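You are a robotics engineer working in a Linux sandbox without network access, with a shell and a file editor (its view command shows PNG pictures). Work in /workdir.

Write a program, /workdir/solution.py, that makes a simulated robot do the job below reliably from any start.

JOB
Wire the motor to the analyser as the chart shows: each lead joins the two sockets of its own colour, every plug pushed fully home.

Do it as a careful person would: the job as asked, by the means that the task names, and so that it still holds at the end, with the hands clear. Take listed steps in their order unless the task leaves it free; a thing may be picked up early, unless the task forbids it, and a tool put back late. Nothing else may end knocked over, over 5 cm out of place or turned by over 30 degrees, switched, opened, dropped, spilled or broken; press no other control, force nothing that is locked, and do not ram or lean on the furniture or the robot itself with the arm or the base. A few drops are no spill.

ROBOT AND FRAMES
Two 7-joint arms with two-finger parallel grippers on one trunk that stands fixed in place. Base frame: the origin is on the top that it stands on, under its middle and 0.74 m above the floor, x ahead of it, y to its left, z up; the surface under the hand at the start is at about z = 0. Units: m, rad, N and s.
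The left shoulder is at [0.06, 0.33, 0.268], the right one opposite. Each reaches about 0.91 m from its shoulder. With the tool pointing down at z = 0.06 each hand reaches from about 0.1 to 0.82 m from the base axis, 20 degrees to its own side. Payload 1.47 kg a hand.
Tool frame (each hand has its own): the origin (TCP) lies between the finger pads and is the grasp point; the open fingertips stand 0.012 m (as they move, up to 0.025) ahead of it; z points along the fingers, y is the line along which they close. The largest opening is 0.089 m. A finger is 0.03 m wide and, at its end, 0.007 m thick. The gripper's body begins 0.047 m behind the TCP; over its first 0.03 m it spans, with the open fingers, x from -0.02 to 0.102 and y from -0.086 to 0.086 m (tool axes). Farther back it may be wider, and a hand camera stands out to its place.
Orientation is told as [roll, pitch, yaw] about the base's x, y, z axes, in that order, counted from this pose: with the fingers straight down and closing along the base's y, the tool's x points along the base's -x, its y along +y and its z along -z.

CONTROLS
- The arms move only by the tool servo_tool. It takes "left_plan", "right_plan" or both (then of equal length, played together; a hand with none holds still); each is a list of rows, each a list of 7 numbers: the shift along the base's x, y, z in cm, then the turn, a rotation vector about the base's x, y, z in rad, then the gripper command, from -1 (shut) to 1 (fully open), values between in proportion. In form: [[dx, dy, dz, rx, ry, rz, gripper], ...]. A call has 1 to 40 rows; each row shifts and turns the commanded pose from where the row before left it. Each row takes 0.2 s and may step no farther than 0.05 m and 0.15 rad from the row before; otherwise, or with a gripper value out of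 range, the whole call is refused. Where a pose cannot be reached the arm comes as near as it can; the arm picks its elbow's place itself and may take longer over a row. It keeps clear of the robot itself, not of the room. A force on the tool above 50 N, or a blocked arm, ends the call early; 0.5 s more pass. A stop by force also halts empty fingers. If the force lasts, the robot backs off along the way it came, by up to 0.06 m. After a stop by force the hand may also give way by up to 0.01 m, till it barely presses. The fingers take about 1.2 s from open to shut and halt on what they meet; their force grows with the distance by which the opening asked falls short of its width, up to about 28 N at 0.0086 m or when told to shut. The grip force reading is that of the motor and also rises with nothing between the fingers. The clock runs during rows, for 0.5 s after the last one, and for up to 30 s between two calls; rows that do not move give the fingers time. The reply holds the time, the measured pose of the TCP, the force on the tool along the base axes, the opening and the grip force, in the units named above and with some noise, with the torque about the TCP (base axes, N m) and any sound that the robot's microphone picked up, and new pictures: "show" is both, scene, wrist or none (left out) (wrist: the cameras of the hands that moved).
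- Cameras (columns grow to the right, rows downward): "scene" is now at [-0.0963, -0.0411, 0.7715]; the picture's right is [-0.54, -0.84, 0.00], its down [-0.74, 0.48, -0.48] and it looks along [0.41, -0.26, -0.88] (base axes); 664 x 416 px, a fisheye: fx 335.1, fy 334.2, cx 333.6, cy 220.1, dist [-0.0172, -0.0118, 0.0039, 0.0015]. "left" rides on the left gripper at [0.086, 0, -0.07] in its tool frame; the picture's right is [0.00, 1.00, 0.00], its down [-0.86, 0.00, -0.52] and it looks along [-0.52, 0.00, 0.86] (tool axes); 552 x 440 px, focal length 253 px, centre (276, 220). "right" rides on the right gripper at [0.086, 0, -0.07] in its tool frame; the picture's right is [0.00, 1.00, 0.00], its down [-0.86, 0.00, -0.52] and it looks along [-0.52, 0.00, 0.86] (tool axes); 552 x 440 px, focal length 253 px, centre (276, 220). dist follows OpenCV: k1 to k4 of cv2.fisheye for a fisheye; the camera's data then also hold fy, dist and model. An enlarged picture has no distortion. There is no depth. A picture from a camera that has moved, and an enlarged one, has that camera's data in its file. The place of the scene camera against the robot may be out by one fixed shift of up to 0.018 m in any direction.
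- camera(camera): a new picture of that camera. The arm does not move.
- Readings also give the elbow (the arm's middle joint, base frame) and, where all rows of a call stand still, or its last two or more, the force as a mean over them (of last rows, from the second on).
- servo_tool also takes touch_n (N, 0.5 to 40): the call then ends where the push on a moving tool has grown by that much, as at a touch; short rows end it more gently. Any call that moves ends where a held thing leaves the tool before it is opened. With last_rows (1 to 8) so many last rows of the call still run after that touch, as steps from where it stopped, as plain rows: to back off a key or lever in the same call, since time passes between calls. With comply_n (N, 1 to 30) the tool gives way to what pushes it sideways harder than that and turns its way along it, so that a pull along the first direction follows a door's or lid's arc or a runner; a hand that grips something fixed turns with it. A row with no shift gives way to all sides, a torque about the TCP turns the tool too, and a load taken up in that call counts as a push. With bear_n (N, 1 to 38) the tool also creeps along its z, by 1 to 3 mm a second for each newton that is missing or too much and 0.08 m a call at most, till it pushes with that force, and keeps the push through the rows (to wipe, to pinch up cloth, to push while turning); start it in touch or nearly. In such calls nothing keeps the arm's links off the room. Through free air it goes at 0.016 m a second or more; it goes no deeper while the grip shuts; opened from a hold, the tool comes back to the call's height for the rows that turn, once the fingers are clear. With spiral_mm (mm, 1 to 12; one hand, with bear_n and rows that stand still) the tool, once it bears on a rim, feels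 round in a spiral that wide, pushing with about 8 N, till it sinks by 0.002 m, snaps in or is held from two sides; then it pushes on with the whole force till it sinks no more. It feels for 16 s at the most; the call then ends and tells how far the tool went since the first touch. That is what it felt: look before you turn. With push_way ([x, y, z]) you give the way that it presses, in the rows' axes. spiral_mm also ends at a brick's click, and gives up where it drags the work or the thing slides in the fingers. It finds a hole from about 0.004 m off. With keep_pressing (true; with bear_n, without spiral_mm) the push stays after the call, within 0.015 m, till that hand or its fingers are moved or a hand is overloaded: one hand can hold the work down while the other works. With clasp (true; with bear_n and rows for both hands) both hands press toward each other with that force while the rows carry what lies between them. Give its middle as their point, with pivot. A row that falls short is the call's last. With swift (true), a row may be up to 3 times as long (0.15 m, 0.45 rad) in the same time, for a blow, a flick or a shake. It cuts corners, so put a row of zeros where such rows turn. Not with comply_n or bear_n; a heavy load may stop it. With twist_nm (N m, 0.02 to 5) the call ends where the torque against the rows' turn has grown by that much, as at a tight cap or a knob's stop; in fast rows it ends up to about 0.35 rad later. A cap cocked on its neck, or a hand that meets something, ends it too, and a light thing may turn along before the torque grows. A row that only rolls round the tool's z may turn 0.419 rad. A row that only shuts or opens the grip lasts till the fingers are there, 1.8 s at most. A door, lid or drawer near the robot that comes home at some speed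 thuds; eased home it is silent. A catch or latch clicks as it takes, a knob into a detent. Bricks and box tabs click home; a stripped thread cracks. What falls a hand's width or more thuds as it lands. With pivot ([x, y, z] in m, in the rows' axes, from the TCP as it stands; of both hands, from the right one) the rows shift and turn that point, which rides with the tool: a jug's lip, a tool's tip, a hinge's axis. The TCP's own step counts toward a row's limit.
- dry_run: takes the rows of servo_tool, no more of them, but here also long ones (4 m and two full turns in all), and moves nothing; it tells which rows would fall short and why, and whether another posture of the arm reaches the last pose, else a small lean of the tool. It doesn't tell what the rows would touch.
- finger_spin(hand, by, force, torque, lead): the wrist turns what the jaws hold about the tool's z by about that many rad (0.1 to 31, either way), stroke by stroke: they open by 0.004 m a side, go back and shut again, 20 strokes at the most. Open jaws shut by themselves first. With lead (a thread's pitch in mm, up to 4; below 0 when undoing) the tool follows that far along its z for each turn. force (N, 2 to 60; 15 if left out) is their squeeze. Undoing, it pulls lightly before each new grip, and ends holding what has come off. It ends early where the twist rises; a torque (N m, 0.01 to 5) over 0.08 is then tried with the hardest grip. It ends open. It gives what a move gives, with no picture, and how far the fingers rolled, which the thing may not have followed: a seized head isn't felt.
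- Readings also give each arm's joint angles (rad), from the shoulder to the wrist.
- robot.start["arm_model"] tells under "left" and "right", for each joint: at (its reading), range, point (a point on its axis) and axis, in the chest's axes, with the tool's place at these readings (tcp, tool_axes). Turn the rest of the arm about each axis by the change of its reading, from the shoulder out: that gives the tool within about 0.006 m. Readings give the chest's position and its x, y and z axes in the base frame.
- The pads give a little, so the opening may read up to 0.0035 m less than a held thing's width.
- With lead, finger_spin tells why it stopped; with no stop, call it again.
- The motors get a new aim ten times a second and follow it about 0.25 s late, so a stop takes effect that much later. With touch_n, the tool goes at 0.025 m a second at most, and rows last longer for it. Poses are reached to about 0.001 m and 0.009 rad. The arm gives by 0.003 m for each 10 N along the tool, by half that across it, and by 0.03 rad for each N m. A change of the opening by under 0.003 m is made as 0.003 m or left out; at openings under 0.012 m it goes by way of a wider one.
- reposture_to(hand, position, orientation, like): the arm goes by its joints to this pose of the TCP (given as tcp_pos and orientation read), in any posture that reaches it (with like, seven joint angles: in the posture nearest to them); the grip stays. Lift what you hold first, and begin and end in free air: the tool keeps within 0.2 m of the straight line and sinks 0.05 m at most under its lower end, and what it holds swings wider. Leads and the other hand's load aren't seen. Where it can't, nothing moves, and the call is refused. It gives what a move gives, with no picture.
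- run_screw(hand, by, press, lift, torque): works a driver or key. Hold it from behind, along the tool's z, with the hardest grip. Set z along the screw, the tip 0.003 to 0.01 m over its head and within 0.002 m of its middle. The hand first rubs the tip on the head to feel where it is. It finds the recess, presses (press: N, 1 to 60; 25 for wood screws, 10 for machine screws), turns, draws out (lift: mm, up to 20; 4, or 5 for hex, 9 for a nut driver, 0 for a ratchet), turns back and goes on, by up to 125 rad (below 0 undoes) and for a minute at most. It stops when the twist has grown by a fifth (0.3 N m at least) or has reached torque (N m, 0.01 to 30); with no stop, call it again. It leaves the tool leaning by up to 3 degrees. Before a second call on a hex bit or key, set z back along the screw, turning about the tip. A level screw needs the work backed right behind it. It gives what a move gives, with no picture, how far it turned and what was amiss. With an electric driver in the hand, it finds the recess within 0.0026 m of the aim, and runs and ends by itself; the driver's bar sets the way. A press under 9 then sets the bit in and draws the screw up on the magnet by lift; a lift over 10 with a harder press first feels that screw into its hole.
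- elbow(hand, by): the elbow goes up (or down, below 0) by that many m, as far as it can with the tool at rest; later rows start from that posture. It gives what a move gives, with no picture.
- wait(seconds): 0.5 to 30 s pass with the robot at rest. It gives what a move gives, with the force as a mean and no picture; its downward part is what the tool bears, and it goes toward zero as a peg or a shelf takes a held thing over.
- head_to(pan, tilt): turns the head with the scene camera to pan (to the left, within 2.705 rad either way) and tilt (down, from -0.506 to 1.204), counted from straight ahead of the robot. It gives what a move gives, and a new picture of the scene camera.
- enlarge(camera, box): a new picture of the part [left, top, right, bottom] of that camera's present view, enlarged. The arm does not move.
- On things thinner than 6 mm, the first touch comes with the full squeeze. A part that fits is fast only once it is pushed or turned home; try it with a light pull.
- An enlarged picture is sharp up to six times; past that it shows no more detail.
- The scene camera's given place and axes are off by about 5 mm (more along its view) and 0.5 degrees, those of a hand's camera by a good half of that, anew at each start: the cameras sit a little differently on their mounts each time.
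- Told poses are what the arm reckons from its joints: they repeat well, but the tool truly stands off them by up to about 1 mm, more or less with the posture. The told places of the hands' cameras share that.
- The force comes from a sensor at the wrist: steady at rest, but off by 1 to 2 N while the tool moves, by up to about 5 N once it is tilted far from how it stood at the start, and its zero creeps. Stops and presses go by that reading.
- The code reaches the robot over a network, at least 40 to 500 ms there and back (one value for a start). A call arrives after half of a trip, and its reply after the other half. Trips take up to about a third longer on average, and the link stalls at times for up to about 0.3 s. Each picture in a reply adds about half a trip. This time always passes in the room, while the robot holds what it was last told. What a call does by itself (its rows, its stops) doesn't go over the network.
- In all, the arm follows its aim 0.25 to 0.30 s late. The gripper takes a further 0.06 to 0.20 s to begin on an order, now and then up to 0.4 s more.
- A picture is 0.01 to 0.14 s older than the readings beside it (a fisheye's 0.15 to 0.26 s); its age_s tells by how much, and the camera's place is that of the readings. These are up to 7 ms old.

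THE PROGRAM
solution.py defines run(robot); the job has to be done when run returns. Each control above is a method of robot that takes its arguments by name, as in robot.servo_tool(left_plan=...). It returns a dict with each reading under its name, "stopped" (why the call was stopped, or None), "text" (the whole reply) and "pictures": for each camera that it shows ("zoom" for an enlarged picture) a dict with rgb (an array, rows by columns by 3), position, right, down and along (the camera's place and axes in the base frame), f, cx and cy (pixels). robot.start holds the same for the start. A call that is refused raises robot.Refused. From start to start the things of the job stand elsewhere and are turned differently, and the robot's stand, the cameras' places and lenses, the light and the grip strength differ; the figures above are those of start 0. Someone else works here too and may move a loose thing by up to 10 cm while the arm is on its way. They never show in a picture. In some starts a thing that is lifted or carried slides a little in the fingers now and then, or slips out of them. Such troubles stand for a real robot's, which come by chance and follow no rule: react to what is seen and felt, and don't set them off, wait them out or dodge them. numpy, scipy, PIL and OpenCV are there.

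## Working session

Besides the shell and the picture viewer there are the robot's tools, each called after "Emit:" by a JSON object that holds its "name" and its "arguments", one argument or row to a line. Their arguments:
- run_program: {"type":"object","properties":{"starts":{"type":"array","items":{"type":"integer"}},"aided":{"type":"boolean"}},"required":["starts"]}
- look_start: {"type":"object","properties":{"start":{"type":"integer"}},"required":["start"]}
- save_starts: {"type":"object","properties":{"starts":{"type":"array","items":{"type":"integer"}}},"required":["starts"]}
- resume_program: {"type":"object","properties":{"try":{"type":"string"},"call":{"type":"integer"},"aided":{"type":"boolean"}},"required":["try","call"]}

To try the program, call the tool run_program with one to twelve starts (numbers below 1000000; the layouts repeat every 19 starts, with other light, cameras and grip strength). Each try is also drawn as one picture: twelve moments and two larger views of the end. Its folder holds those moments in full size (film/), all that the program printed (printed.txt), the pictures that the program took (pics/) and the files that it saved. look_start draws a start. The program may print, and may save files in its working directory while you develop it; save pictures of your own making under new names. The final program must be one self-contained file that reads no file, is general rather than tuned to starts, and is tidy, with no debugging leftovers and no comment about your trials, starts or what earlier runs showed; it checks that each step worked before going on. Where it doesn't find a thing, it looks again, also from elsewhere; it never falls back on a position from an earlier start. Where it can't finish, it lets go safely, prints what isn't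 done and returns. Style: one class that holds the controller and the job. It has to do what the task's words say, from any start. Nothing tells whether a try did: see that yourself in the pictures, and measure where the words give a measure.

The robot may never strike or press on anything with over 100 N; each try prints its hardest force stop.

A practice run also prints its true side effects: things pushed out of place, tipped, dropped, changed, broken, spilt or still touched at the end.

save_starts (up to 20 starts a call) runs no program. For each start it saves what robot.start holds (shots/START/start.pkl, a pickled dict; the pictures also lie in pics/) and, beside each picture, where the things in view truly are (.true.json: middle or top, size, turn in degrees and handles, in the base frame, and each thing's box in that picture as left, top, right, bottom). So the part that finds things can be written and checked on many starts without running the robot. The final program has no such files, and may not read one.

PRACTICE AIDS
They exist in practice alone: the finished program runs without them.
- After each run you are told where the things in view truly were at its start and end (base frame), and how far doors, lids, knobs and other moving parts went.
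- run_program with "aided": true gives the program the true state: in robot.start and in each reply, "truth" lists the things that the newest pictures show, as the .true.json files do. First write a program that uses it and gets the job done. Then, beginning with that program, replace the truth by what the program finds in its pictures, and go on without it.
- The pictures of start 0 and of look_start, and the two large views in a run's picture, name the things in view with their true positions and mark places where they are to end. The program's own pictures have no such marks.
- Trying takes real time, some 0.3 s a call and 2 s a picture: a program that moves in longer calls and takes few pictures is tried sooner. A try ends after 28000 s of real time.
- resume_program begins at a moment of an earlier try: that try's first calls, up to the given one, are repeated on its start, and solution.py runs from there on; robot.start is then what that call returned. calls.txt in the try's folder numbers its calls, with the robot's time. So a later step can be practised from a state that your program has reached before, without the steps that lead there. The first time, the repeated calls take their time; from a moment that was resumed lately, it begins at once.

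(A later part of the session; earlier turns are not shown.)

```bash
cd /workdir && cat dev/parts/30_arm.py dev/parts/40_look.py dev/parts/45_survey.py
```

```text
    # ------------------------------------------------------------------ arm model

    def frames(self, hand, q):
        q = np.asarray(q, float)
        R = np.broadcast_to(np.eye(3), q.shape[:-1] + (3, 3))
        t = np.broadcast_to(self.shoulder[hand], q.shape[:-1] + (3,))
        Rs, ts = [R], [t]
        for i, point in enumerate(JOINT_POINTS):
            after = R @ (about(1, q[..., i]) if i % 2 else about(2, MIRROR[hand] * q[..., i]))
            t = t + (R - after) @ point
            R = after
            Rs.append(R)
            ts.append(t)
        return np.stack(Rs, -3), np.stack(ts, -2)

    def forward(self, hand, q):
        R, t = self.frames(hand, q)
        return R[..., 7, :, :] @ TCP + t[..., 7, :], R[..., 7, :, :] @ TOOL_AT_ZERO

    def balls(self, hand, q):
        R, t = self.frames(hand, q)
        local = np.vstack([LINK_BALLS[:, 1:4] * [1, MIRROR[hand], 1], TCP + HAND_BALLS[:, :3] @ TOOL_AT_ZERO])
        return apply(R[..., BALL_LINK, :, :], local) + t[..., BALL_LINK, :]

    def postures(self, hand, p, R, step=0.06):
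        """All sets of joint angles that reach a pose, sampled along the last joint."""
        s = MIRROR[hand]
        low, high = self.limits[hand].T
        q7 = np.tile(np.arange(low[6], high[6], step), 4)
        branch, flip = np.repeat([[1, -1, 1, -1], [1, 1, -1, -1]], len(q7) // 4, axis=1)
        R6 = R @ TOOL_AT_ZERO @ about(2, -s * q7)
        reach = p + R6 @ (WRIST - TCP) - self.shoulder[hand]
        fore = WRIST - ELBOW
        a, b = np.linalg.norm(ELBOW), np.linalg.norm(fore)
        with np.errstate(invalid="ignore", divide="ignore"):
            q4 = np.arccos(((reach ** 2).sum(1) - a * a - b * b) / (2 * a * b))
            q4 += np.arctan2(ELBOW[0], ELBOW[2]) - np.arctan2(fore[0], fore[2])
            R4 = about(1, q4)
            u0, u = unit(ELBOW + R4 @ fore), unit(reach)
            cos = (R4[:, :, 2] * u0).sum(1)
            n0 = unit(R4[:, :, 2] - cos[:, None] * u0)
            along = (R6[:, :, 1] * u).sum(1)
            across = unit(R6[:, :, 1] - along[:, None] * u)
            c = -cos * along / np.sqrt((1 - cos ** 2) * (1 - along ** 2))
            n = c[:, None] * across + (branch * np.sqrt(1 - c * c))[:, None] * np.cross(u, across)
        R3 = np.stack([u, n, np.cross(u, n)], -1) @ np.stack([u0, n0, np.cross(u0, n0)], -2)
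        rest = np.swapaxes(R3 @ R4, 1, 2) @ R6
        q = np.column_stack([
            s * np.arctan2(flip * R3[:, 1, 2], flip * R3[:, 0, 2]), flip * np.arccos(np.clip(R3[:, 2, 2], -1, 1)),
            s * np.arctan2(flip * R3[:, 2, 1], -flip * R3[:, 2, 0]), q4,
            s * np.arctan2(-rest[:, 0, 1], rest[:, 1, 1]), np.arctan2(-rest[:, 2, 0], rest[:, 2, 2]), q7])
        return q[((q > low) & (q < high)).all(1)]

    def jacobian(self, hand, q):
        """The tool's pose in postures q, and how each joint shifts and turns it."""
        Rs, ts = self.frames(hand, q)
        tcp = Rs[..., 7, :, :] @ TCP + ts[..., 7, :]
        axes = np.stack([Rs[..., i, :, 1] if i % 2 else MIRROR[hand] * Rs[..., i, :, 2] for i in range(7)], -2)
        points = apply(Rs[..., :7, :, :], JOINT_POINTS) + ts[..., :7, :]
        return tcp, Rs[..., 7, :, :] @ TOOL_AT_ZERO, np.concatenate([np.cross(axes, tcp[..., None, :] - points), axes], -1)

    def follow(self, hand, q, p, R):
        """The least joint motion from the postures q to a near pose, as the robot's servo makes it."""
        for _ in range(2):
            tcp, axes, Jt = self.jacobian(hand, q)
            D = R @ np.swapaxes(axes, -1, -2)
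            turn = (D - np.swapaxes(D, -1, -2))[..., [2, 0, 1], [1, 2, 0]] / 2
            miss = np.concatenate([p - tcp, turn], -1)[..., None]
            q = q + (Jt @ np.linalg.solve(np.swapaxes(Jt, -1, -2) @ Jt + 1e-5 * np.eye(6), miss))[..., 0]
        return q

    def play_left(self, hand, q):
        """How far postures are from the joints' ends, on the scale of a clearance."""
        low, high = self.limits[hand].T
        return 0.15 * (np.minimum(q - low, high - q).min(-1) - 0.04)

    def deftness(self, hand, q):
        """How far postures are from those in which the tool cannot move every way, on the scale of a clearance."""
        Jt = self.jacobian(hand, q)[2] * (1, 1, 1, 0.2, 0.2, 0.2)
        weakest = np.sqrt(np.abs(np.linalg.eigvalsh(np.swapaxes(Jt, -1, -2) @ Jt)[..., 0]))
        return np.minimum(0.4 * (weakest - 0.035), self.play_left(hand, q) - 0.006)

    def standing_plugs(self):
        return [box(*corners, *self.socket_pose(socket)) for socket in self.plugged for corners in STANDING_BOXES]

    def obstacles(self):
        rig = [box(low, high, *self.rig) for low, high in RIG_BOXES] if self.rig else []
        return self.room + rig + self.standing_plugs()

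    def clearance(self, hand, q, floor=0.0, alone=False):
        """Room to spare in postures q (m): to the world, the other arm and the arm itself."""
        balls = self.balls(hand, q)
        moving = BALL_LINK >= 2
        centres, reach = balls[..., moving, :], (BALL_RADIUS + BALL_MARGIN)[moving]
        others = self.balls(OTHER[hand], self.joints(OTHER[hand]))
        apart = (centres ** 2).sum(-1)[..., None] - 2 * centres @ others.T + (others ** 2).sum(-1)
        gap = np.minimum(box_gap(centres, self.obstacles()), (np.sqrt(apart) - BALL_RADIUS - 0.02).min(-1) + alone)
        gap = np.minimum(gap, centres[..., 2] - floor * (BALL_LINK[moving] >= 5))
        i, j = SELF_PAIRS
        own = np.linalg.norm(balls[..., i, :] - balls[..., j, :], axis=-1) - BALL_RADIUS[i] - BALL_RADIUS[j] - 0.01
        return np.minimum((gap - reach).min(-1), own.min(-1))

    def trace(self, hand, q, poses, leeway=0.0, alone=False):
        """Plays a way of the tool from the postures q. Gives the postures at its end and the least room on it.

        Poses out of reach count as a lack of room, and so do, less the leeway, joints that near their ends or race.
        """
        q = np.array(q, float, ndmin=2)
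        least = self.clearance(hand, q, alone=alone)
        for p, R in steps(poses, 0.035, 0.2):
            live = np.flatnonzero(least > -0.03)
            if not len(live):
                break
            after = self.follow(hand, q[live], p, R)
            ease = np.minimum(0.2 * (0.55 - np.abs(after - q[live]).max(-1)), self.play_left(hand, after))
            reach = 0.1 - 50 * np.linalg.norm(self.forward(hand, after)[0] - p, axis=-1)
            least[live] = np.min([least[live], ease + leeway, reach, self.clearance(hand, after, alone=alone)], 0)
            q[live] = after
        return q, least

    def free_air(self, hand, q):
        """Clearance of a hand that has to stay above the cords and away from a hanging lead."""
        p, R = self.forward(hand, q)
        tips = p + 0.005 * R[..., 2]
        fingers = np.minimum(box_gap(tips, self.obstacles()) - 0.045, tips[..., 2] - 0.02 - CORD_HEIGHT)
        parts = np.concatenate([self.balls(hand, q), tips[..., None, :]], -2)
        cord = (box_gap(parts, self.dangling) - np.r_[BALL_RADIUS, 0.055]).min(-1)
        return np.min([self.clearance(hand, q, CORD_HEIGHT - 0.02), fingers, cord, self.play_left(hand, q)], 0)

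    def route(self, hand, start, goal):
        """Postures to pass on a free way by the joints, or None."""
        t = np.linspace(0, 1, 16)[:, None, None]
        need = min(0.005, *(self.free_air(hand, np.array([start, goal])) - 0.004))

        def linked(a, b):
            return self.free_air(hand, a + t * (b - a)).min(0) >= need

        if linked(np.array([start, goal]), (start + goal) / 2).all():
            return [goal]
        for spread in (0.1, 0.25, 0.5, 0.5, 0.9, 0.9):
            share = self.random.uniform(0, 1, (80, 7))
            vias = (1 - share) * (start + goal) / 2 + share * PARKED + self.random.normal(0, spread, (80, 7))
            vias = vias[self.free_air(hand, vias) > 0.015]
            ways = np.array([(start, a, b, goal) for a, b in product(vias[linked(start, vias)], vias[linked(goal, vias)])])
            if len(ways):
                legs = np.abs(np.diff(ways, axis=1)).max(-1)
                ways = ways[np.argsort(legs.sum(1) + 10 * (legs[:, 1] > 0))[:80]]
                for _, first, last, _ in ways[linked(ways[:, 1], ways[:, 2])]:
                    return [first] * (first != last).any().item() + [last, goal]
        return None

    # ------------------------------------------------------------------ moving

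    def joints(self, hand):
        return np.array(self.now[hand + "_joint angles"])

    def pose(self, hand):
        turn = Rotation.from_euler("xyz", self.now[hand + "_orientation"]).as_matrix()
        return np.array(self.now[hand + "_tcp_pos"]), turn @ TOOL_DOWN

    def force(self, hand):
        return np.array(self.now[hand + "_ft_force"])

    def width(self, hand):
        return self.now[hand + "_width"]

    def play(self, hand, rows, **options):
        """Runs rows of shift (m) and turn. Returns why they were stopped, if they were."""
        grip = float(np.clip(2 * self.opening[hand] / FULL_WIDTH - 1, -1, 1))
        rows = [[float(x) for x in (*np.multiply(row[:3], 100), *row[3:], grip)] for row in rows]
        self.now = self.robot.servo_tool(**{hand + "_plan": rows}, **options)
        self.snapped |= "snap" in self.now["text"]
        return self.now["stopped"]

    def is_free(self, hand, *poses):
        """Whether the tool can go through the poses from where it is."""
        room = self.trace(hand, self.joints(hand), [self.pose(hand), *poses], leeway=0.06)[1][0]
        return room >= min(-0.008, self.clearance(hand, self.joints(hand)) - 0.002)

    def swing_elbow(self, hand, *poses):
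        """Swings the arm, with the tool at rest, to the posture that leaves most room on a way."""
        here, drift = self.pose(hand), np.array([[1.0], [-1.0]])
        chain = [np.tile(self.joints(hand), (2, 1))]
        for _ in range(16):
            idle = np.linalg.svd(self.jacobian(hand, chain[-1])[2])[0][..., -1]
            drift = idle * np.sign((idle * drift).sum(-1, keepdims=True))
            chain.append(self.follow(hand, chain[-1] + 0.12 * drift, *here))
        chain = np.array(chain)
        passed = np.minimum.accumulate(np.minimum(self.clearance(hand, chain), self.play_left(hand, chain)))
        rooms = self.trace(hand, chain.reshape(-1, 7), [here, *poses])[1].reshape(-1, 2)
        worth = np.minimum(rooms, 0.012) - 0.0003 * np.arange(len(chain))[:, None] - 10 * (passed < np.minimum(passed[0], 0))
        far, way = np.unravel_index(worth.argmax(), worth.shape)
        for q in chain[far:0:-3, way][::-1]:
            self.reposture(hand, q)

    def glide(self, hand, *poses, pace=0.03, touch=None):
        """Moves the tool through the poses while its way is free. Tells whether it met something, when it feels.

        The arm picks its elbow's place itself, so a long way is checked anew stretch by stretch.
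        """
        way = steps([self.pose(hand), *poses], pace, min(0.14, 8 * pace))
        stretch = min(40, round(0.12 / pace))
        last = self.pose(hand)
        for first in range(0, len(way), stretch):
            rest = way[first:] if first else poses
            if not self.is_free(hand, *rest):
                self.swing_elbow(hand, *rest)
                if not self.is_free(hand, *rest):
                    raise RuntimeError("the arm's way is not free")
            part = way[first:first + stretch]
            rows = [np.r_[p1 - p0, turn_between(R0, R1)] for (p0, R0), (p1, R1) in zip([last, *part], part)]
            stopped = self.play(hand, rows, **({"touch_n": touch} if touch else {}))
            if stopped and touch and "as much as was asked" in stopped:
                return True
            if stopped:
                raise RuntimeError(stopped)
            last = part[-1]
            if np.linalg.norm(self.pose(hand)[0] - last[0]) > 0.015:
                raise RuntimeError("the arm fell short")
        return False

    def shift(self, hand, by, **options):
        p, R = self.pose(hand)
        return self.glide(hand, (p + by, R), **options)

    def set_opening(self, hand, width):
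        self.opening[hand] = width
        self.play(hand, [STILL] * 2)

    def reposture(self, hand, q, halvings=2):
        """Goes straight to a posture by the joints; in shorter legs if that is refused."""
        p, R = self.forward(hand, q)
        angles = Rotation.from_matrix(R @ TOOL_DOWN).as_euler("xyz")
        try:
            self.now = self.robot.reposture_to(hand=hand, position=p.tolist(), orientation=angles.tolist(), like=q.tolist())
        except self.robot.Refused:
            if not halvings:
                raise
            self.reposture(hand, (self.joints(hand) + q) / 2, halvings - 1)
            self.reposture(hand, q, halvings - 1)
        if self.now["stopped"]:
            raise RuntimeError(self.now["stopped"])

    def travel(self, hand, goal):
        """Takes a hand to a posture through free air."""
        way = self.route(hand, self.joints(hand), goal)
        if way is None:
            raise RuntimeError("no free way for the arm")
        for end in way:
            start = self.joints(hand)
            t = np.linspace(0, 1, 13)[:, None]
            tips = self.forward(hand, start + t * (end - start))[0]
            bow = np.linalg.norm(tips - tips[0] - t * (tips[-1] - tips[0]), axis=1).max()
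            sag = min(tips[0, 2], tips[-1, 2]) - tips[:, 2].min()
            parts = int(np.ceil(np.sqrt(max(bow / 0.15, sag / 0.035, 1e-6))))
            for q in np.linspace(start, end, parts + 1)[1:]:
                self.reposture(hand, q)

    def park(self, hand):
        if np.abs(self.joints(hand) - PARKED)[:6].max() > 0.1:
            self.travel(hand, np.r_[PARKED[:6], np.clip(self.joints(hand)[6], -2.6, 2.6)])

    def easiest(self, hand, postures, spare):
        """How good postures are: roomy first, then near to where the arm is."""
        away = np.abs(postures - self.joints(hand))
        return np.minimum(spare, 0.03) - 0.004 * away[:, :6].max(1) - 0.001 * away.sum(1)

    def go_to(self, hand, p, R):
        postures = self.postures(hand, p, R)
        spare = self.free_air(hand, postures)
        if not (spare > 0).any():
            return False
        postures, spare = postures[spare > 0], spare[spare > 0]
        return self.attempt(self.travel, hand, postures[self.easiest(hand, postures, spare).argmax()])

    # ------------------------------------------------------------------ pictures

    def as_view(self, camera, picture):
        view = dict(picture, camera=camera, position=np.array(picture["position"]),
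                    axes=np.column_stack([picture["right"], picture["down"], picture["along"]]),
                    image=levelled(picture["rgb"]), mount=np.eye(3))
        if camera in HANDS:
            view["tcp"], view["mount"] = self.pose(camera)
            view["width"] = self.width(camera)
        return corrected(view, self.mount_error[camera])

    def see(self, camera):
        self.last_view[camera] = self.as_view(camera, self.robot.camera(camera=camera)["pictures"][camera])
        return self.last_view[camera]

    def zoom(self, camera, target, size):
        """An enlarged view that spans `size` metres round a point."""
        whole = self.last_view[camera]
        if camera in HANDS:
            p, R = self.pose(camera)
            target = whole["tcp"] + whole["mount"] @ R.T @ (target - p)
        limit = np.array(whole["image"].shape[1::-1])
        side = np.clip(size * whole["f"] / np.linalg.norm(target - whole["position"]), limit[0] / 6, limit[1])
        span = np.array([side, side * limit[1] / limit[0] if camera in HANDS else side])
        corner = np.clip(project(whole, target) - span / 2, 0, limit - span)
        reply = self.robot.enlarge(camera=camera, box=[int(x) for x in (*corner, *(corner + span))])
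        return self.as_view(camera, reply["pictures"]["zoom"])

    def look_from(self, hand, target, yaw, distance=0.3):
        """Brings the hand's camera over a point, with the fingers down and out of its sight."""
        R = tool_axes(yaw, 0)
        return self.go_to(hand, target - R @ (CAMERA_PLACE + distance * unit((-0.42, 0, 1))), R)

    # ------------------------------------------------------------------ the bench

    def find_room(self, view):
        """Takes the table's left and far edges for walls, and finds the chart's foot."""
        grid = level_grid((0.4, 0.05, 0), (0.6, 0.75), 0.004)
        green = paint(sample(view, grid), "green")
        top = cv2.morphologyEx(np.uint8(green > 0.5), cv2.MORPH_OPEN, np.ones((5, 5)))
        _, labels, stats, _ = cv2.connectedComponentsWithStats(top)
        points = grid[(labels > 0) & (stats[labels, cv2.CC_STAT_AREA] > 0.1 * top.sum())][:, :2]
        yaw = np.radians((cv2.minAreaRect(points.astype(np.float32))[2] + 45) % 90 - 45)
        axes = about(2, yaw)
        high = np.percentile(points @ axes[:2, :2], 99.7, axis=0)
        self.room = [box(*corners) for corners in POST_BOXES]
        self.room += [box((high[0], -2, -1), (3, 2, 2), axes=axes), box((-2, high[1], -1), (2, 3, 2), axes=axes)]
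        w = CHART_HALF
        foot = stencil(0.004, (-0.02, 0.016, -w - 0.025, w + 0.025, -1), (0, 0.016, -w, w, 1))
        score, yaws = search(paint(sample(view, grid), "white") - green, foot, np.radians(np.arange(-40, 41, 2)))
        cell = np.unravel_index(score.argmax(), score.shape)
        if score[cell] < 0.9:
            raise RuntimeError("the chart is not seen")
        board = about(2, yaws[cell]) @ about(1, CHART_LEAN)
        self.room.append(box((0, -w, 0), (0.1, w, CHART_LENGTH), grid[cell], board))

    def find_rig(self, view):
        """Finds the rig anew by its white blocks and coloured rings."""
        grid = level_grid((0.32, 0, FACE), (0.3, 0.42), 0.003)
        colours = sample(view, grid)
        blocks = stencil(0.003, (-0.07, 0.07, -0.155, 0.155, -1),
                         (-0.06, -0.02, 0.014, 0.142, 1), (-0.06, 0.058, -0.142, -0.012, 1))
        rings = stencil(0.003, (ROW - 0.016, ROW + 0.016, -0.14, 0.14, -1),
                        *((ROW - 0.007, ROW + 0.007, y - 0.007, y + 0.007, 1) for y in sum(ROUND_SOCKETS.values(), ())))
        best = -np.inf
        for yaw in np.radians(np.arange(-45, 46, 2.5)):
            score = search(paint(colours, "white"), blocks, [yaw])[0] + search(paint(colours, "vivid"), rings, [yaw])[0]
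            if score.max() > best:
                best, pose = score.max(), (grid[np.unravel_index(score.argmax(), score.shape)] - FACE * UP, about(2, yaw))
        if best < 0.6:
            raise RuntimeError("the rig is not seen")
        return pose

    def fit_rig(self, views, rig, reaches=NEAR):
        """The rig's pose fitted to views, and the best share of its marks that a view shows in place."""
        parts = rig_parts()
        x, shares = fit(lambda x: [(view, parts, nudged(rig, x)) for view in views],
                        [0.005, 0.005, 0.001, 0.002, 0.002, 0.02], reaches)
        return nudged(rig, x), max(shares)

    def calibrate(self, hand):
        """Finds how a hand's camera sits on its mount, from views of the rig from two sides."""
        origin, axes = self.rig
        views = []
        for turn in (0, np.pi, np.pi / 2, -np.pi / 2):
            row, yaw = origin + axes @ (ROW, 0, FACE), heading(axes[:, 0]) + turn
            if len(views) < 2 and (self.look_from(hand, row, yaw, 0.27) or self.look_from(hand, row, yaw, 0.33)):
                views.append(self.zoom(hand, origin + FACE * UP, 0.45))
        self.park(hand)
        if not views:
            raise RuntimeError("the %s hand gets no view of the rig" % hand)
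        found = [self.find_rig(view) for view in views]
        rig, parts = (np.mean([p for p, _ in found], 0), found[0][1]), rig_parts()

        def arrange(x):
            p, R = nudged(rig, np.r_[x[:2], 0, 0, 0, x[2]])
            return [(corrected(view, x[3:9]), parts, (p + slack, R)) for view, slack in zip(views, x[9:].reshape(-1, 3))]

        x, shares = fit(arrange, [0.01, 0.01, 0.05] + [0.003] * 3 + [0.005] * 3 + [0.0005] * 3 * len(views), ROUGH)
        if min(shares) < 0.3:
            raise RuntimeError("the %s hand's views of the rig disagree" % hand)
        self.mount_error[hand] += x[3:9]
        self.rig = nudged(rig, np.r_[x[:2], 0, 0, 0, x[2]])

    def overview(self, x=0.24):
        """Enlarged views of the left and the right half of the bench."""
        for hand in HANDS:
            self.park(hand)
        return [self.zoom("scene", np.array([x, y, 0]), 0.5) for y in (0.21, -0.21)]

    def survey(self):
        """Clears the view, finds the bench, sets the cameras right and reads the sockets' colours."""
        side = max((self.balls("left", self.joints("left"))[:, 1] + BALL_RADIUS).max(), 0.47) + 0.025
        self.room = self.room[:len(POST_BOXES)] + [box((-2, side, -1), (2, 3, 2))]
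        for hand in HANDS:
            self.park(hand)
        self.now = self.robot.head_to(pan=0, tilt=1.15)
        whole = self.see("scene")
        self.find_room(whole)
        self.rig = self.find_rig(whole)
        for hand in HANDS:
            self.calibrate(hand)
        whole, halves, parts = self.see("scene"), self.overview(), rig_parts()
        offset = np.r_[self.rig[0] - self.find_rig(whole)[0], 0, 0, 0]
        x, shares = fit(lambda x: [(corrected(view, offset + x), parts, self.rig) for view in halves],
                        [0.01] * 3 + [0.009] * 3, ROUGH)
        if np.linalg.norm(offset) > 0.04 or max(shares) < 0.3:
            raise RuntimeError("the rig has moved")
        self.mount_error["scene"] += offset + x
        self.find_room(corrected(whole, offset + x))
        self.read_sockets([corrected(view, offset + x) for view in halves])

    def read_sockets(self, views):
        origin, axes = self.rig
        for block, places in ROUND_SOCKETS.items():
            rings = np.array([solid((FACE, (ROW, y) + 0.0065 * circle(16))) for y in places]) @ axes.T + origin
            seen = {lead: sum(paint(sample(view, rings), lead).mean(1) for view in views) for lead in PHASES}
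            order = max(permutations(PHASES), key=lambda order: sum(seen[lead][k] for k, lead in enumerate(order)))
            if sum(seen[lead][k] > 0.2 for k, lead in enumerate(order)) < 2:
                raise RuntimeError("the sockets' colours are not seen")
            self.sockets.update({(lead, block): y for lead, y in zip(order, places)})
            self.sockets["black", block] = FLAT_SOCKETS[block]
```

```bash
cd /workdir && cat dev/parts/50_find.py dev/parts/55_plan.py
```

```text
    # ------------------------------------------------------------------ finding plugs

    def known_things(self):
        """The corners of what may look like a plug from above: the post, the chart, the rig's parts, plugs in place."""
        origin, axes = self.rig
        boxes = self.room[:len(POST_BOXES)] + self.room[-1:] + [box(*RIG_BOXES[-1], *self.rig)] + self.standing_plugs()
        return [box_corners(*b) for b in boxes] + [origin + corners @ axes.T for corners, _ in rig_parts()]

    def paint_map(self, view, lead, middle, known):
        """A picture of the lead's paint, of pin metal and of thick spots of the paint, without what is known."""
        if view["camera"] in HANDS:
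            known = known + [view["tcp"] + hull @ view["mount"].T for hull in finger_hulls(view["width"])]
        own = paint(view["image"], lead)
        metal = paint(view["image"], "silver" if lead == "black" else "gold") * (1 - own * (lead == "black"))
        for corners in known:
            if ((corners - view["position"]) @ view["axes"][:, 2] > 0.01).all():
                cv2.fillConvexPoly(own, cv2.convexHull(project(view, corners).clip(-2e4, 2e4).astype(np.int32)), 0)
        pixel = np.linalg.norm(middle - view["position"]) / view["f"]
        near, wide = (cv2.GaussianBlur(own, (0, 0), blur / pixel) for blur in (0.0035, 0.012))
        return view, cv2.GaussianBlur(np.dstack([own, metal, near - 0.7 * wide]), (0, 0), 0.0005 / pixel)

    def guesses(self, views, lead, middle, half, heights, tilts, known):
        """Rough poses of plugs round a point, best first."""
        maps = [self.paint_map(view, lead, middle, known) for view in views]
        plan = level_grid(middle * (1, 1, 0), half, 0.003)
        grid = np.stack([plan + z * UP for z in heights])
        thick = np.min([np.nan_to_num(sample(view, grid, colours)[..., 2]) for view, colours in maps], 0)
        cells = np.argwhere(thick > 0.3)
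        spots, rank = grid[tuple(cells.T)], thick[tuple(cells.T)]
        ways = np.array([(np.cos(yaw) * np.cos(tilt), np.sin(yaw) * np.cos(tilt), -np.sin(tilt))
                         for yaw in np.arange(0, 2 * np.pi, 0.17) for tilt in tilts])
        free = (1, 1, len(heights) > 1)
        found = []
        while len(spots) and len(found) < 16:
            spot = spots[rank.argmax()]
            others = np.linalg.norm(spots - spot, axis=1) > 0.014
            spots, rank = spots[others], rank[others]
            first = ways[likeness(maps, lead, np.tile(spot, (len(ways), 1)), ways).argmax()]
            for way in (first, first * (-1, -1, 1)):
                place = spot
                for wobble in (1, 0.5, 0.25):
                    places = place + np.r_[[(0, 0, 0)], self.random.normal(0, 0.004 * wobble, (150, 3))] * free
                    tried = unit(way + np.r_[[(0, 0, 0)], self.random.normal(0, 0.25 * wobble, (150, 3))] * free)
                    score = likeness(maps, lead, places, tried)
                    place, way = places[score.argmax()], tried[score.argmax()]
                found.append((score.max(), (place + 0.012 * way, plug_axes(way))))
        return [pose for score, pose in sorted(found, key=lambda f: -f[0]) if score > 0.55]

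    def measure(self, views, lead, pose, lying=False, reaches=NEAR):
        """Fits a plug to the edges in views; older views may be off a little. Gives its pose and the share seen."""
        parts = plug_parts(lead)

        def place(x):
            p, R = nudged(pose, x)
            return (np.r_[p[:2], rest_height(parts, R) + x[6]] if lying else p), R

        def arrange(x):
            p, R = place(x)
            return [(view, parts, (p + shift, R)) for view, shift in zip(views, np.r_[0, 0, 0, x[7:]].reshape(-1, 3))]

        spread = [0.01, 0.01, 0.01, 0.2, 0.2, 0.25 if lead == "black" else 0.1, 0.0003]
        for view in views[1:]:
            spread += [0.001 if view["camera"] in HANDS else 0.003] * 3
        x, shares = fit(arrange, spread, reaches)
        return place(x), shares

    def loose_plugs(self, views, lead, middle, half, most=2):
        """The loose plugs of a lead round a point as (share of the outline seen, pose), best first."""
        found = []
        searches = [(views[:1], [0.0065], (0, 0.33)), (views[:2], np.arange(0.007, 0.15, 0.004), np.arange(-0.6, 1.3, 0.3))]
        for used, heights, tilts in searches[:len(views)]:
            for p, R in self.guesses(used, lead, middle, half, heights, tilts, self.known_things())[:2 * most + 2]:
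                if any(share > 0.6 and np.linalg.norm(p - pose[0]) < 0.026 for share, pose in found):
                    continue
                for roll in (0, np.pi / 2) if lead == "black" else (0,):
                    pose, shares = self.measure(used, lead, (p, R @ about(2, roll)), len(used) == 1)
                    found.append((np.mean(shares), pose))
                    if found[-1][0] > 0.6:
                        break
            if sum(share > 0.6 for share, _ in found) >= most:
                break
        return distinct(sorted((f for f in found if f[0] > 0.3), key=lambda f: -f[0]), lambda f: f[1])[:most]

    def spot(self, views, lead, guess):
        """The pose of a plug that was seen near a guess, from a close view and an older one; or None."""
        pose, shares = self.measure(views, lead, guess)
        if shares[0] < 0.5 or min(shares) < 0.3:
            found = [pose for _, pose in self.loose_plugs(views, lead, guess[0], (0.06, 0.06))]
            if not found:
                return None
            pose = min(found, key=lambda pose: np.linalg.norm(pose[0] - guess[0]))
        return self.measure(views, lead, pose, True)[0] if is_lying(lead, pose) else pose

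    def hanging_plug(self, hand, lead, swing):
        """The pose of the plug at the catching place once it hangs still, or None.

        Two of the views have the table behind it, the third is level.
        """
        (p, R), tool = catching_way((CATCH_PLACE, pin_down(swing)))
        stands = [(p + 0.15 * UP + aside * R[:, 1], R) for aside in (0.045, -0.045)] + [(p, R)]
        heights = CATCH_PLACE[2] + np.arange(-0.08, 0.08, 0.004)
        for seconds, least in ((10, 0.3), (20, 0.3), (30, 0.0)):
            self.get_ready(hand, lead, [*stands, tool])
            self.now = self.robot.wait(seconds=seconds)
            views = []
            for stand in stands:
                self.glide(hand, stand)
                views.append(self.zoom(hand, CATCH_PLACE, 0.25))
            guesses = self.guesses(views[:2], lead, CATCH_PLACE, (0.09, 0.09), heights, (0.7, 1.1, 1.5), [])
            found = [self.measure(views, lead, (place, axes @ about(2, roll))) for place, axes in guesses[:2]
                     for roll in (np.arange(4) * np.pi / 4 if lead == "black" else (0,))]
            if found:
                pose, shares = self.measure(views, lead, max(found, key=lambda f: sum(f[1]))[0], reaches=ROUGH)
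                if min(shares) >= least and np.median(shares) > 0.3 and sum(shares) > 0.9 and pose[1][2, 2] < -0.35:
                    return pose
        return None

    def close_views(self, target, size, count):
        """Up to `count` views of a place, each from another side."""
        views = []
        for hand in nearest_hands(target):
            for yaw in np.pi * np.array([1, 0.5, -0.5, 0.75, -0.75, 0]):
                if len(views) < count and self.look_from(hand, target, yaw):
                    views.append(self.zoom(hand, target, size))
            self.park(hand)
        return views

    def search_for(self, lead):
        """Looks for a lead's plugs with the hands' cameras, all round the rig."""
        for offset in np.roll(HIDING_PLACES, self.setbacks[lead], 0):
            target = self.rig[0] + self.rig[1] @ offset
            views = self.close_views(target, 0.35, 2)
            found = self.loose_plugs(views, lead, target, (0.16, 0.16)) if views else []
            if any(share > 0.45 for share, _ in found):
                self.loose[lead] = [(pose, views[0]) for share, pose in found if share > 0.45]
                return

    def is_covered(self, lead):
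        """Whether the overview shows a lead in pieces, as when another one lies on it."""
        if len(self.loose[lead]) < 2:
            return True
        view = self.loose[lead][0][1]
        pieces = cv2.connectedComponents(np.uint8(paint(view["image"], lead) > 0.3))[1]
        bodies = project(view, np.array([p - 0.005 * R[:, 2] for (p, R), _ in self.loose[lead]]))
        columns, rows = bodies.astype(int).clip(0, np.array(pieces.shape[::-1]) - 1).T
        first, second = pieces[rows, columns]
        return first != second or first == 0

    # ------------------------------------------------------------------ planning

    def finger_room(self, tool, opening, boxes):
        """Room between the fingers at a pose and the table or boxes."""
        local = np.vstack([(FINGER_BALLS[:, :3] + (0, opening / 2, 0)) * (1, side, 1) for side in (-1, 1)])
        centres = tool[0] + local @ tool[1].T
        return (np.minimum(box_gap(centres, boxes), centres[:, 2]) - np.tile(FINGER_BALLS[:, 3], 2)).min()

    def top_grip(self, plug, manner):
        """The tool's pose for taking a loose plug from above in a manner, as deep as there is room; or None."""
        turn, lean, opening = manner
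        R = tool_axes(heading(plug[1][:, 2]) + turn, lean)
        ends = PAD_CORNERS @ R.T
        p = plug[0] - 0.013 * plug[1][:, 2] - ends.mean(0) + np.ptp(ends[:, 2]) / 4 * UP
        tools = [(p + height * UP, R) for height in np.arange(-0.005, 0.0045, 0.0005)]
        return next((tool for tool in tools if self.finger_room(tool, opening, self.obstacles()) > 0.001), None)

    def tries_at(self, lead, plug):
        """The manners in which a plug has been tried where it lies now."""
        return [manner for name, manner, p in self.tried if name == lead and np.linalg.norm(p - plug[0]) < 0.02]

    def pick_options(self, lead):
        """The grips on a lead's loose plugs: the least tried first, then those that are clear of other plugs."""
        options = []
        for plug, view in self.loose[lead]:
            neighbours = [box((-0.007, -0.0085, -0.03), (0.007, 0.0085, 0.01), *pose)
                          for plugs in self.loose.values() for pose, _ in plugs if pose is not plug]
            tries = self.tries_at(lead, plug)
            for manner in product((np.pi, 0), (0, 0.35, -0.35, 0.7, -0.7), (0.032, 0.023)):
                tool = self.top_grip(plug, manner)
                if tool and manner not in tries:
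                    crowding = max(0.003 - self.finger_room(raised(tool, 0.003), manner[2], neighbours), 0)
                    cost = len(tries) + 100 * crowding + 0.3 * abs(manner[1]) - 10 * manner[2] + 20 * tool[0][2]
                    options.append((cost, plug, view, manner, tool))
        return [option[1:] for option in sorted(options, key=lambda option: option[0])]

    def pick_plans(self, lead):
        """Plans that bring a hand over a loose plug, down to it and up again with the whole lead."""
        for plug, view, manner, tool in self.pick_options(lead):
            for hand in nearest_hands(plug[0]):
                postures = self.postures(hand, *tool, step=0.12)
                room = np.minimum(self.clearance(hand, postures), self.deftness(hand, postures))
                postures, room = postures[room > 0], room[room > 0]
                starts, down = self.trace(hand, postures, [tool, above(tool, CORD_HEIGHT + 0.04)])
                up = self.trace(hand, starts, [above(tool, CORD_HEIGHT + 0.04), self.lifted(hand, tool)])[1]
                room = np.min([room, down, up, self.free_air(hand, starts)], 0)
                if (room > 0).any():
                    best = self.easiest(hand, starts, 3 * room).argmax()
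                    yield SimpleNamespace(plug=plug, view=view, manner=manner, hand=hand, start=starts[best], room=room[best])

    def lifted(self, hand, tool):
        """A pose over a grip from which the whole lead hangs, drawn a little toward easy reach."""
        easy = np.array([0.33, 0.25 * SIDE[hand], 0])
        return above((0.75 * tool[0] + 0.25 * easy, tool[1]), LIFTED)

    def seats(self, hand, socket):
        """Poses that a plug may have in a socket, with the gripper behind the row."""
        p, R = self.socket_pose(socket)
        swings = (0,) if socket[0] == "black" else (0, 0.3, -0.3, 0.6, -0.6)
        return [(p, R @ pin_down(SIDE[hand] * swing)) for swing in swings]

    def lane(self, tool):
        """Poses that lead from a socket backward and up. Coming in by them, the hand pushes arched cords aside."""
        over = raised(tool, 0.03)
        p, R = pitched(over, 0.5, over[0] + 0.03 * over[1][:, 2])
        places = p + np.arange(0.03, 0.125, 0.01)[:, None] * unit(tool[1][:, 0] * (1, 1, 0))
        room = (box_gap(places[:, None] + BULK[:, :3] @ R.T, self.room) - BULK[:, 3]).min(-1)
        entry = places[max((room > 0.015).sum() - 1, 0)], R
        return [over, entry, raised(entry, 0.09)]

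    def ways_in(self, hand, postures, start, held, socket):
        """Plans that go from postures at a pose to a socket, with the room that each posture leaves."""
        for seat in self.seats(hand, socket):
            end = joined(seat, inverse(held))
            over, entry, _ = self.lane(end)
            way = [above(entry, np.clip(start[0][2], WAITING, CROSSING)), entry, over]
            seated, rooms = self.trace(hand, postures, [start, *way, end], alone=True)
            rooms = np.minimum(rooms, self.deftness(hand, seated))
            if self.finger_room(end, 0.015, self.standing_plugs()) > -0.001:
                yield SimpleNamespace(seat=seat, way=way, rooms=rooms, room=rooms.max(initial=-1))

    def get_ready(self, hand, lead, *ways):
        """Takes a hand to the start of the first way that it can go, and on to a lead's socket. Gives that way."""
        for least, way in product((0, -0.007), ways):
            postures = self.postures(hand, *way[0], step=0.1)
            ends, rooms = self.trace(hand, postures, way)
            rooms = np.min([rooms, self.free_air(hand, postures), self.deftness(hand, postures)], 0)
            if lead and (rooms > least).any():
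                plan = best_of(self.ways_in(hand, ends, way[-1], good_hold(), (lead, BLOCK[hand])))
                rooms = np.minimum(rooms, plan.rooms if plan else -1)
            if (rooms > least).any():
                self.travel(hand, postures[self.easiest(hand, postures, 3 * rooms).argmax()])
                return way
        raise RuntimeError("the %s hand has no posture for its next moves" % hand)

    def holding_axes(self, hand, swing, lean):
        """The tool's axes with its body swung and leaning to the hand's own side, and the held cord leaving inward."""
        flipped = pitch_of(self.grips[hand].held[1]) < 0
        return tool_axes(np.pi + SIDE[hand] * swing, -lean) @ about(2, np.pi * flipped)

    def holding_pose(self, hand, turn=0.0):
        """The pose from which a held lead hangs with its free plug at the catching place, turned so far."""
        R = about(0, -0.34 * SIDE[hand]) @ self.holding_axes(hand, np.pi / 2 + turn, 0)
        return CATCH_PLACE - free_end((np.zeros(3), R), self.grips[hand].held), R

    def turning(self, hand, start, end, dip=0.07):
        """The poses from one turn to another. They dip, since a plug that hangs still may not follow a small move."""
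        turns = np.linspace(start, end, 1 + int(np.ceil(abs(end - start) / 0.3)))
        return [raised(self.holding_pose(hand, turn), -dip) for turn in turns] + [self.holding_pose(hand, end)]

    def turning_range(self, hand, start):
        """The least and the greatest turn that a holding hand can make with ease."""
        free = [start]
        for end in (-3.2, -2.6, -2.0, -1.4, -0.8, 0.2, 0.4, 0.6, 0.8, 1.2):
            q, room = self.trace(hand, self.joints(hand), [self.pose(hand), *self.turning(hand, start, end)], alone=True)
            free += [end] * bool(min(room, self.deftness(hand, q)) > 0)
        return min(free), max(free)

    def giving_pose(self, hand):
        """The pose in which a hand lets go of its end of a lead, when the other one holds it up."""
        return CATCH_PLACE + (0, 0.13 * SIDE[hand], 0.17), self.holding_axes(hand, np.pi / 2, 0.5)

    def waiting_pose(self, hand, socket):
        """Where a hand holds its plug while the other one works at a socket."""
        p, R = self.socket_pose(socket)
        return above((p + R @ (0.07, 0.17 * SIDE[hand], 0), R @ tool_axes(np.pi + SIDE[hand] * 1.3, -0.5)), WAITING)
```

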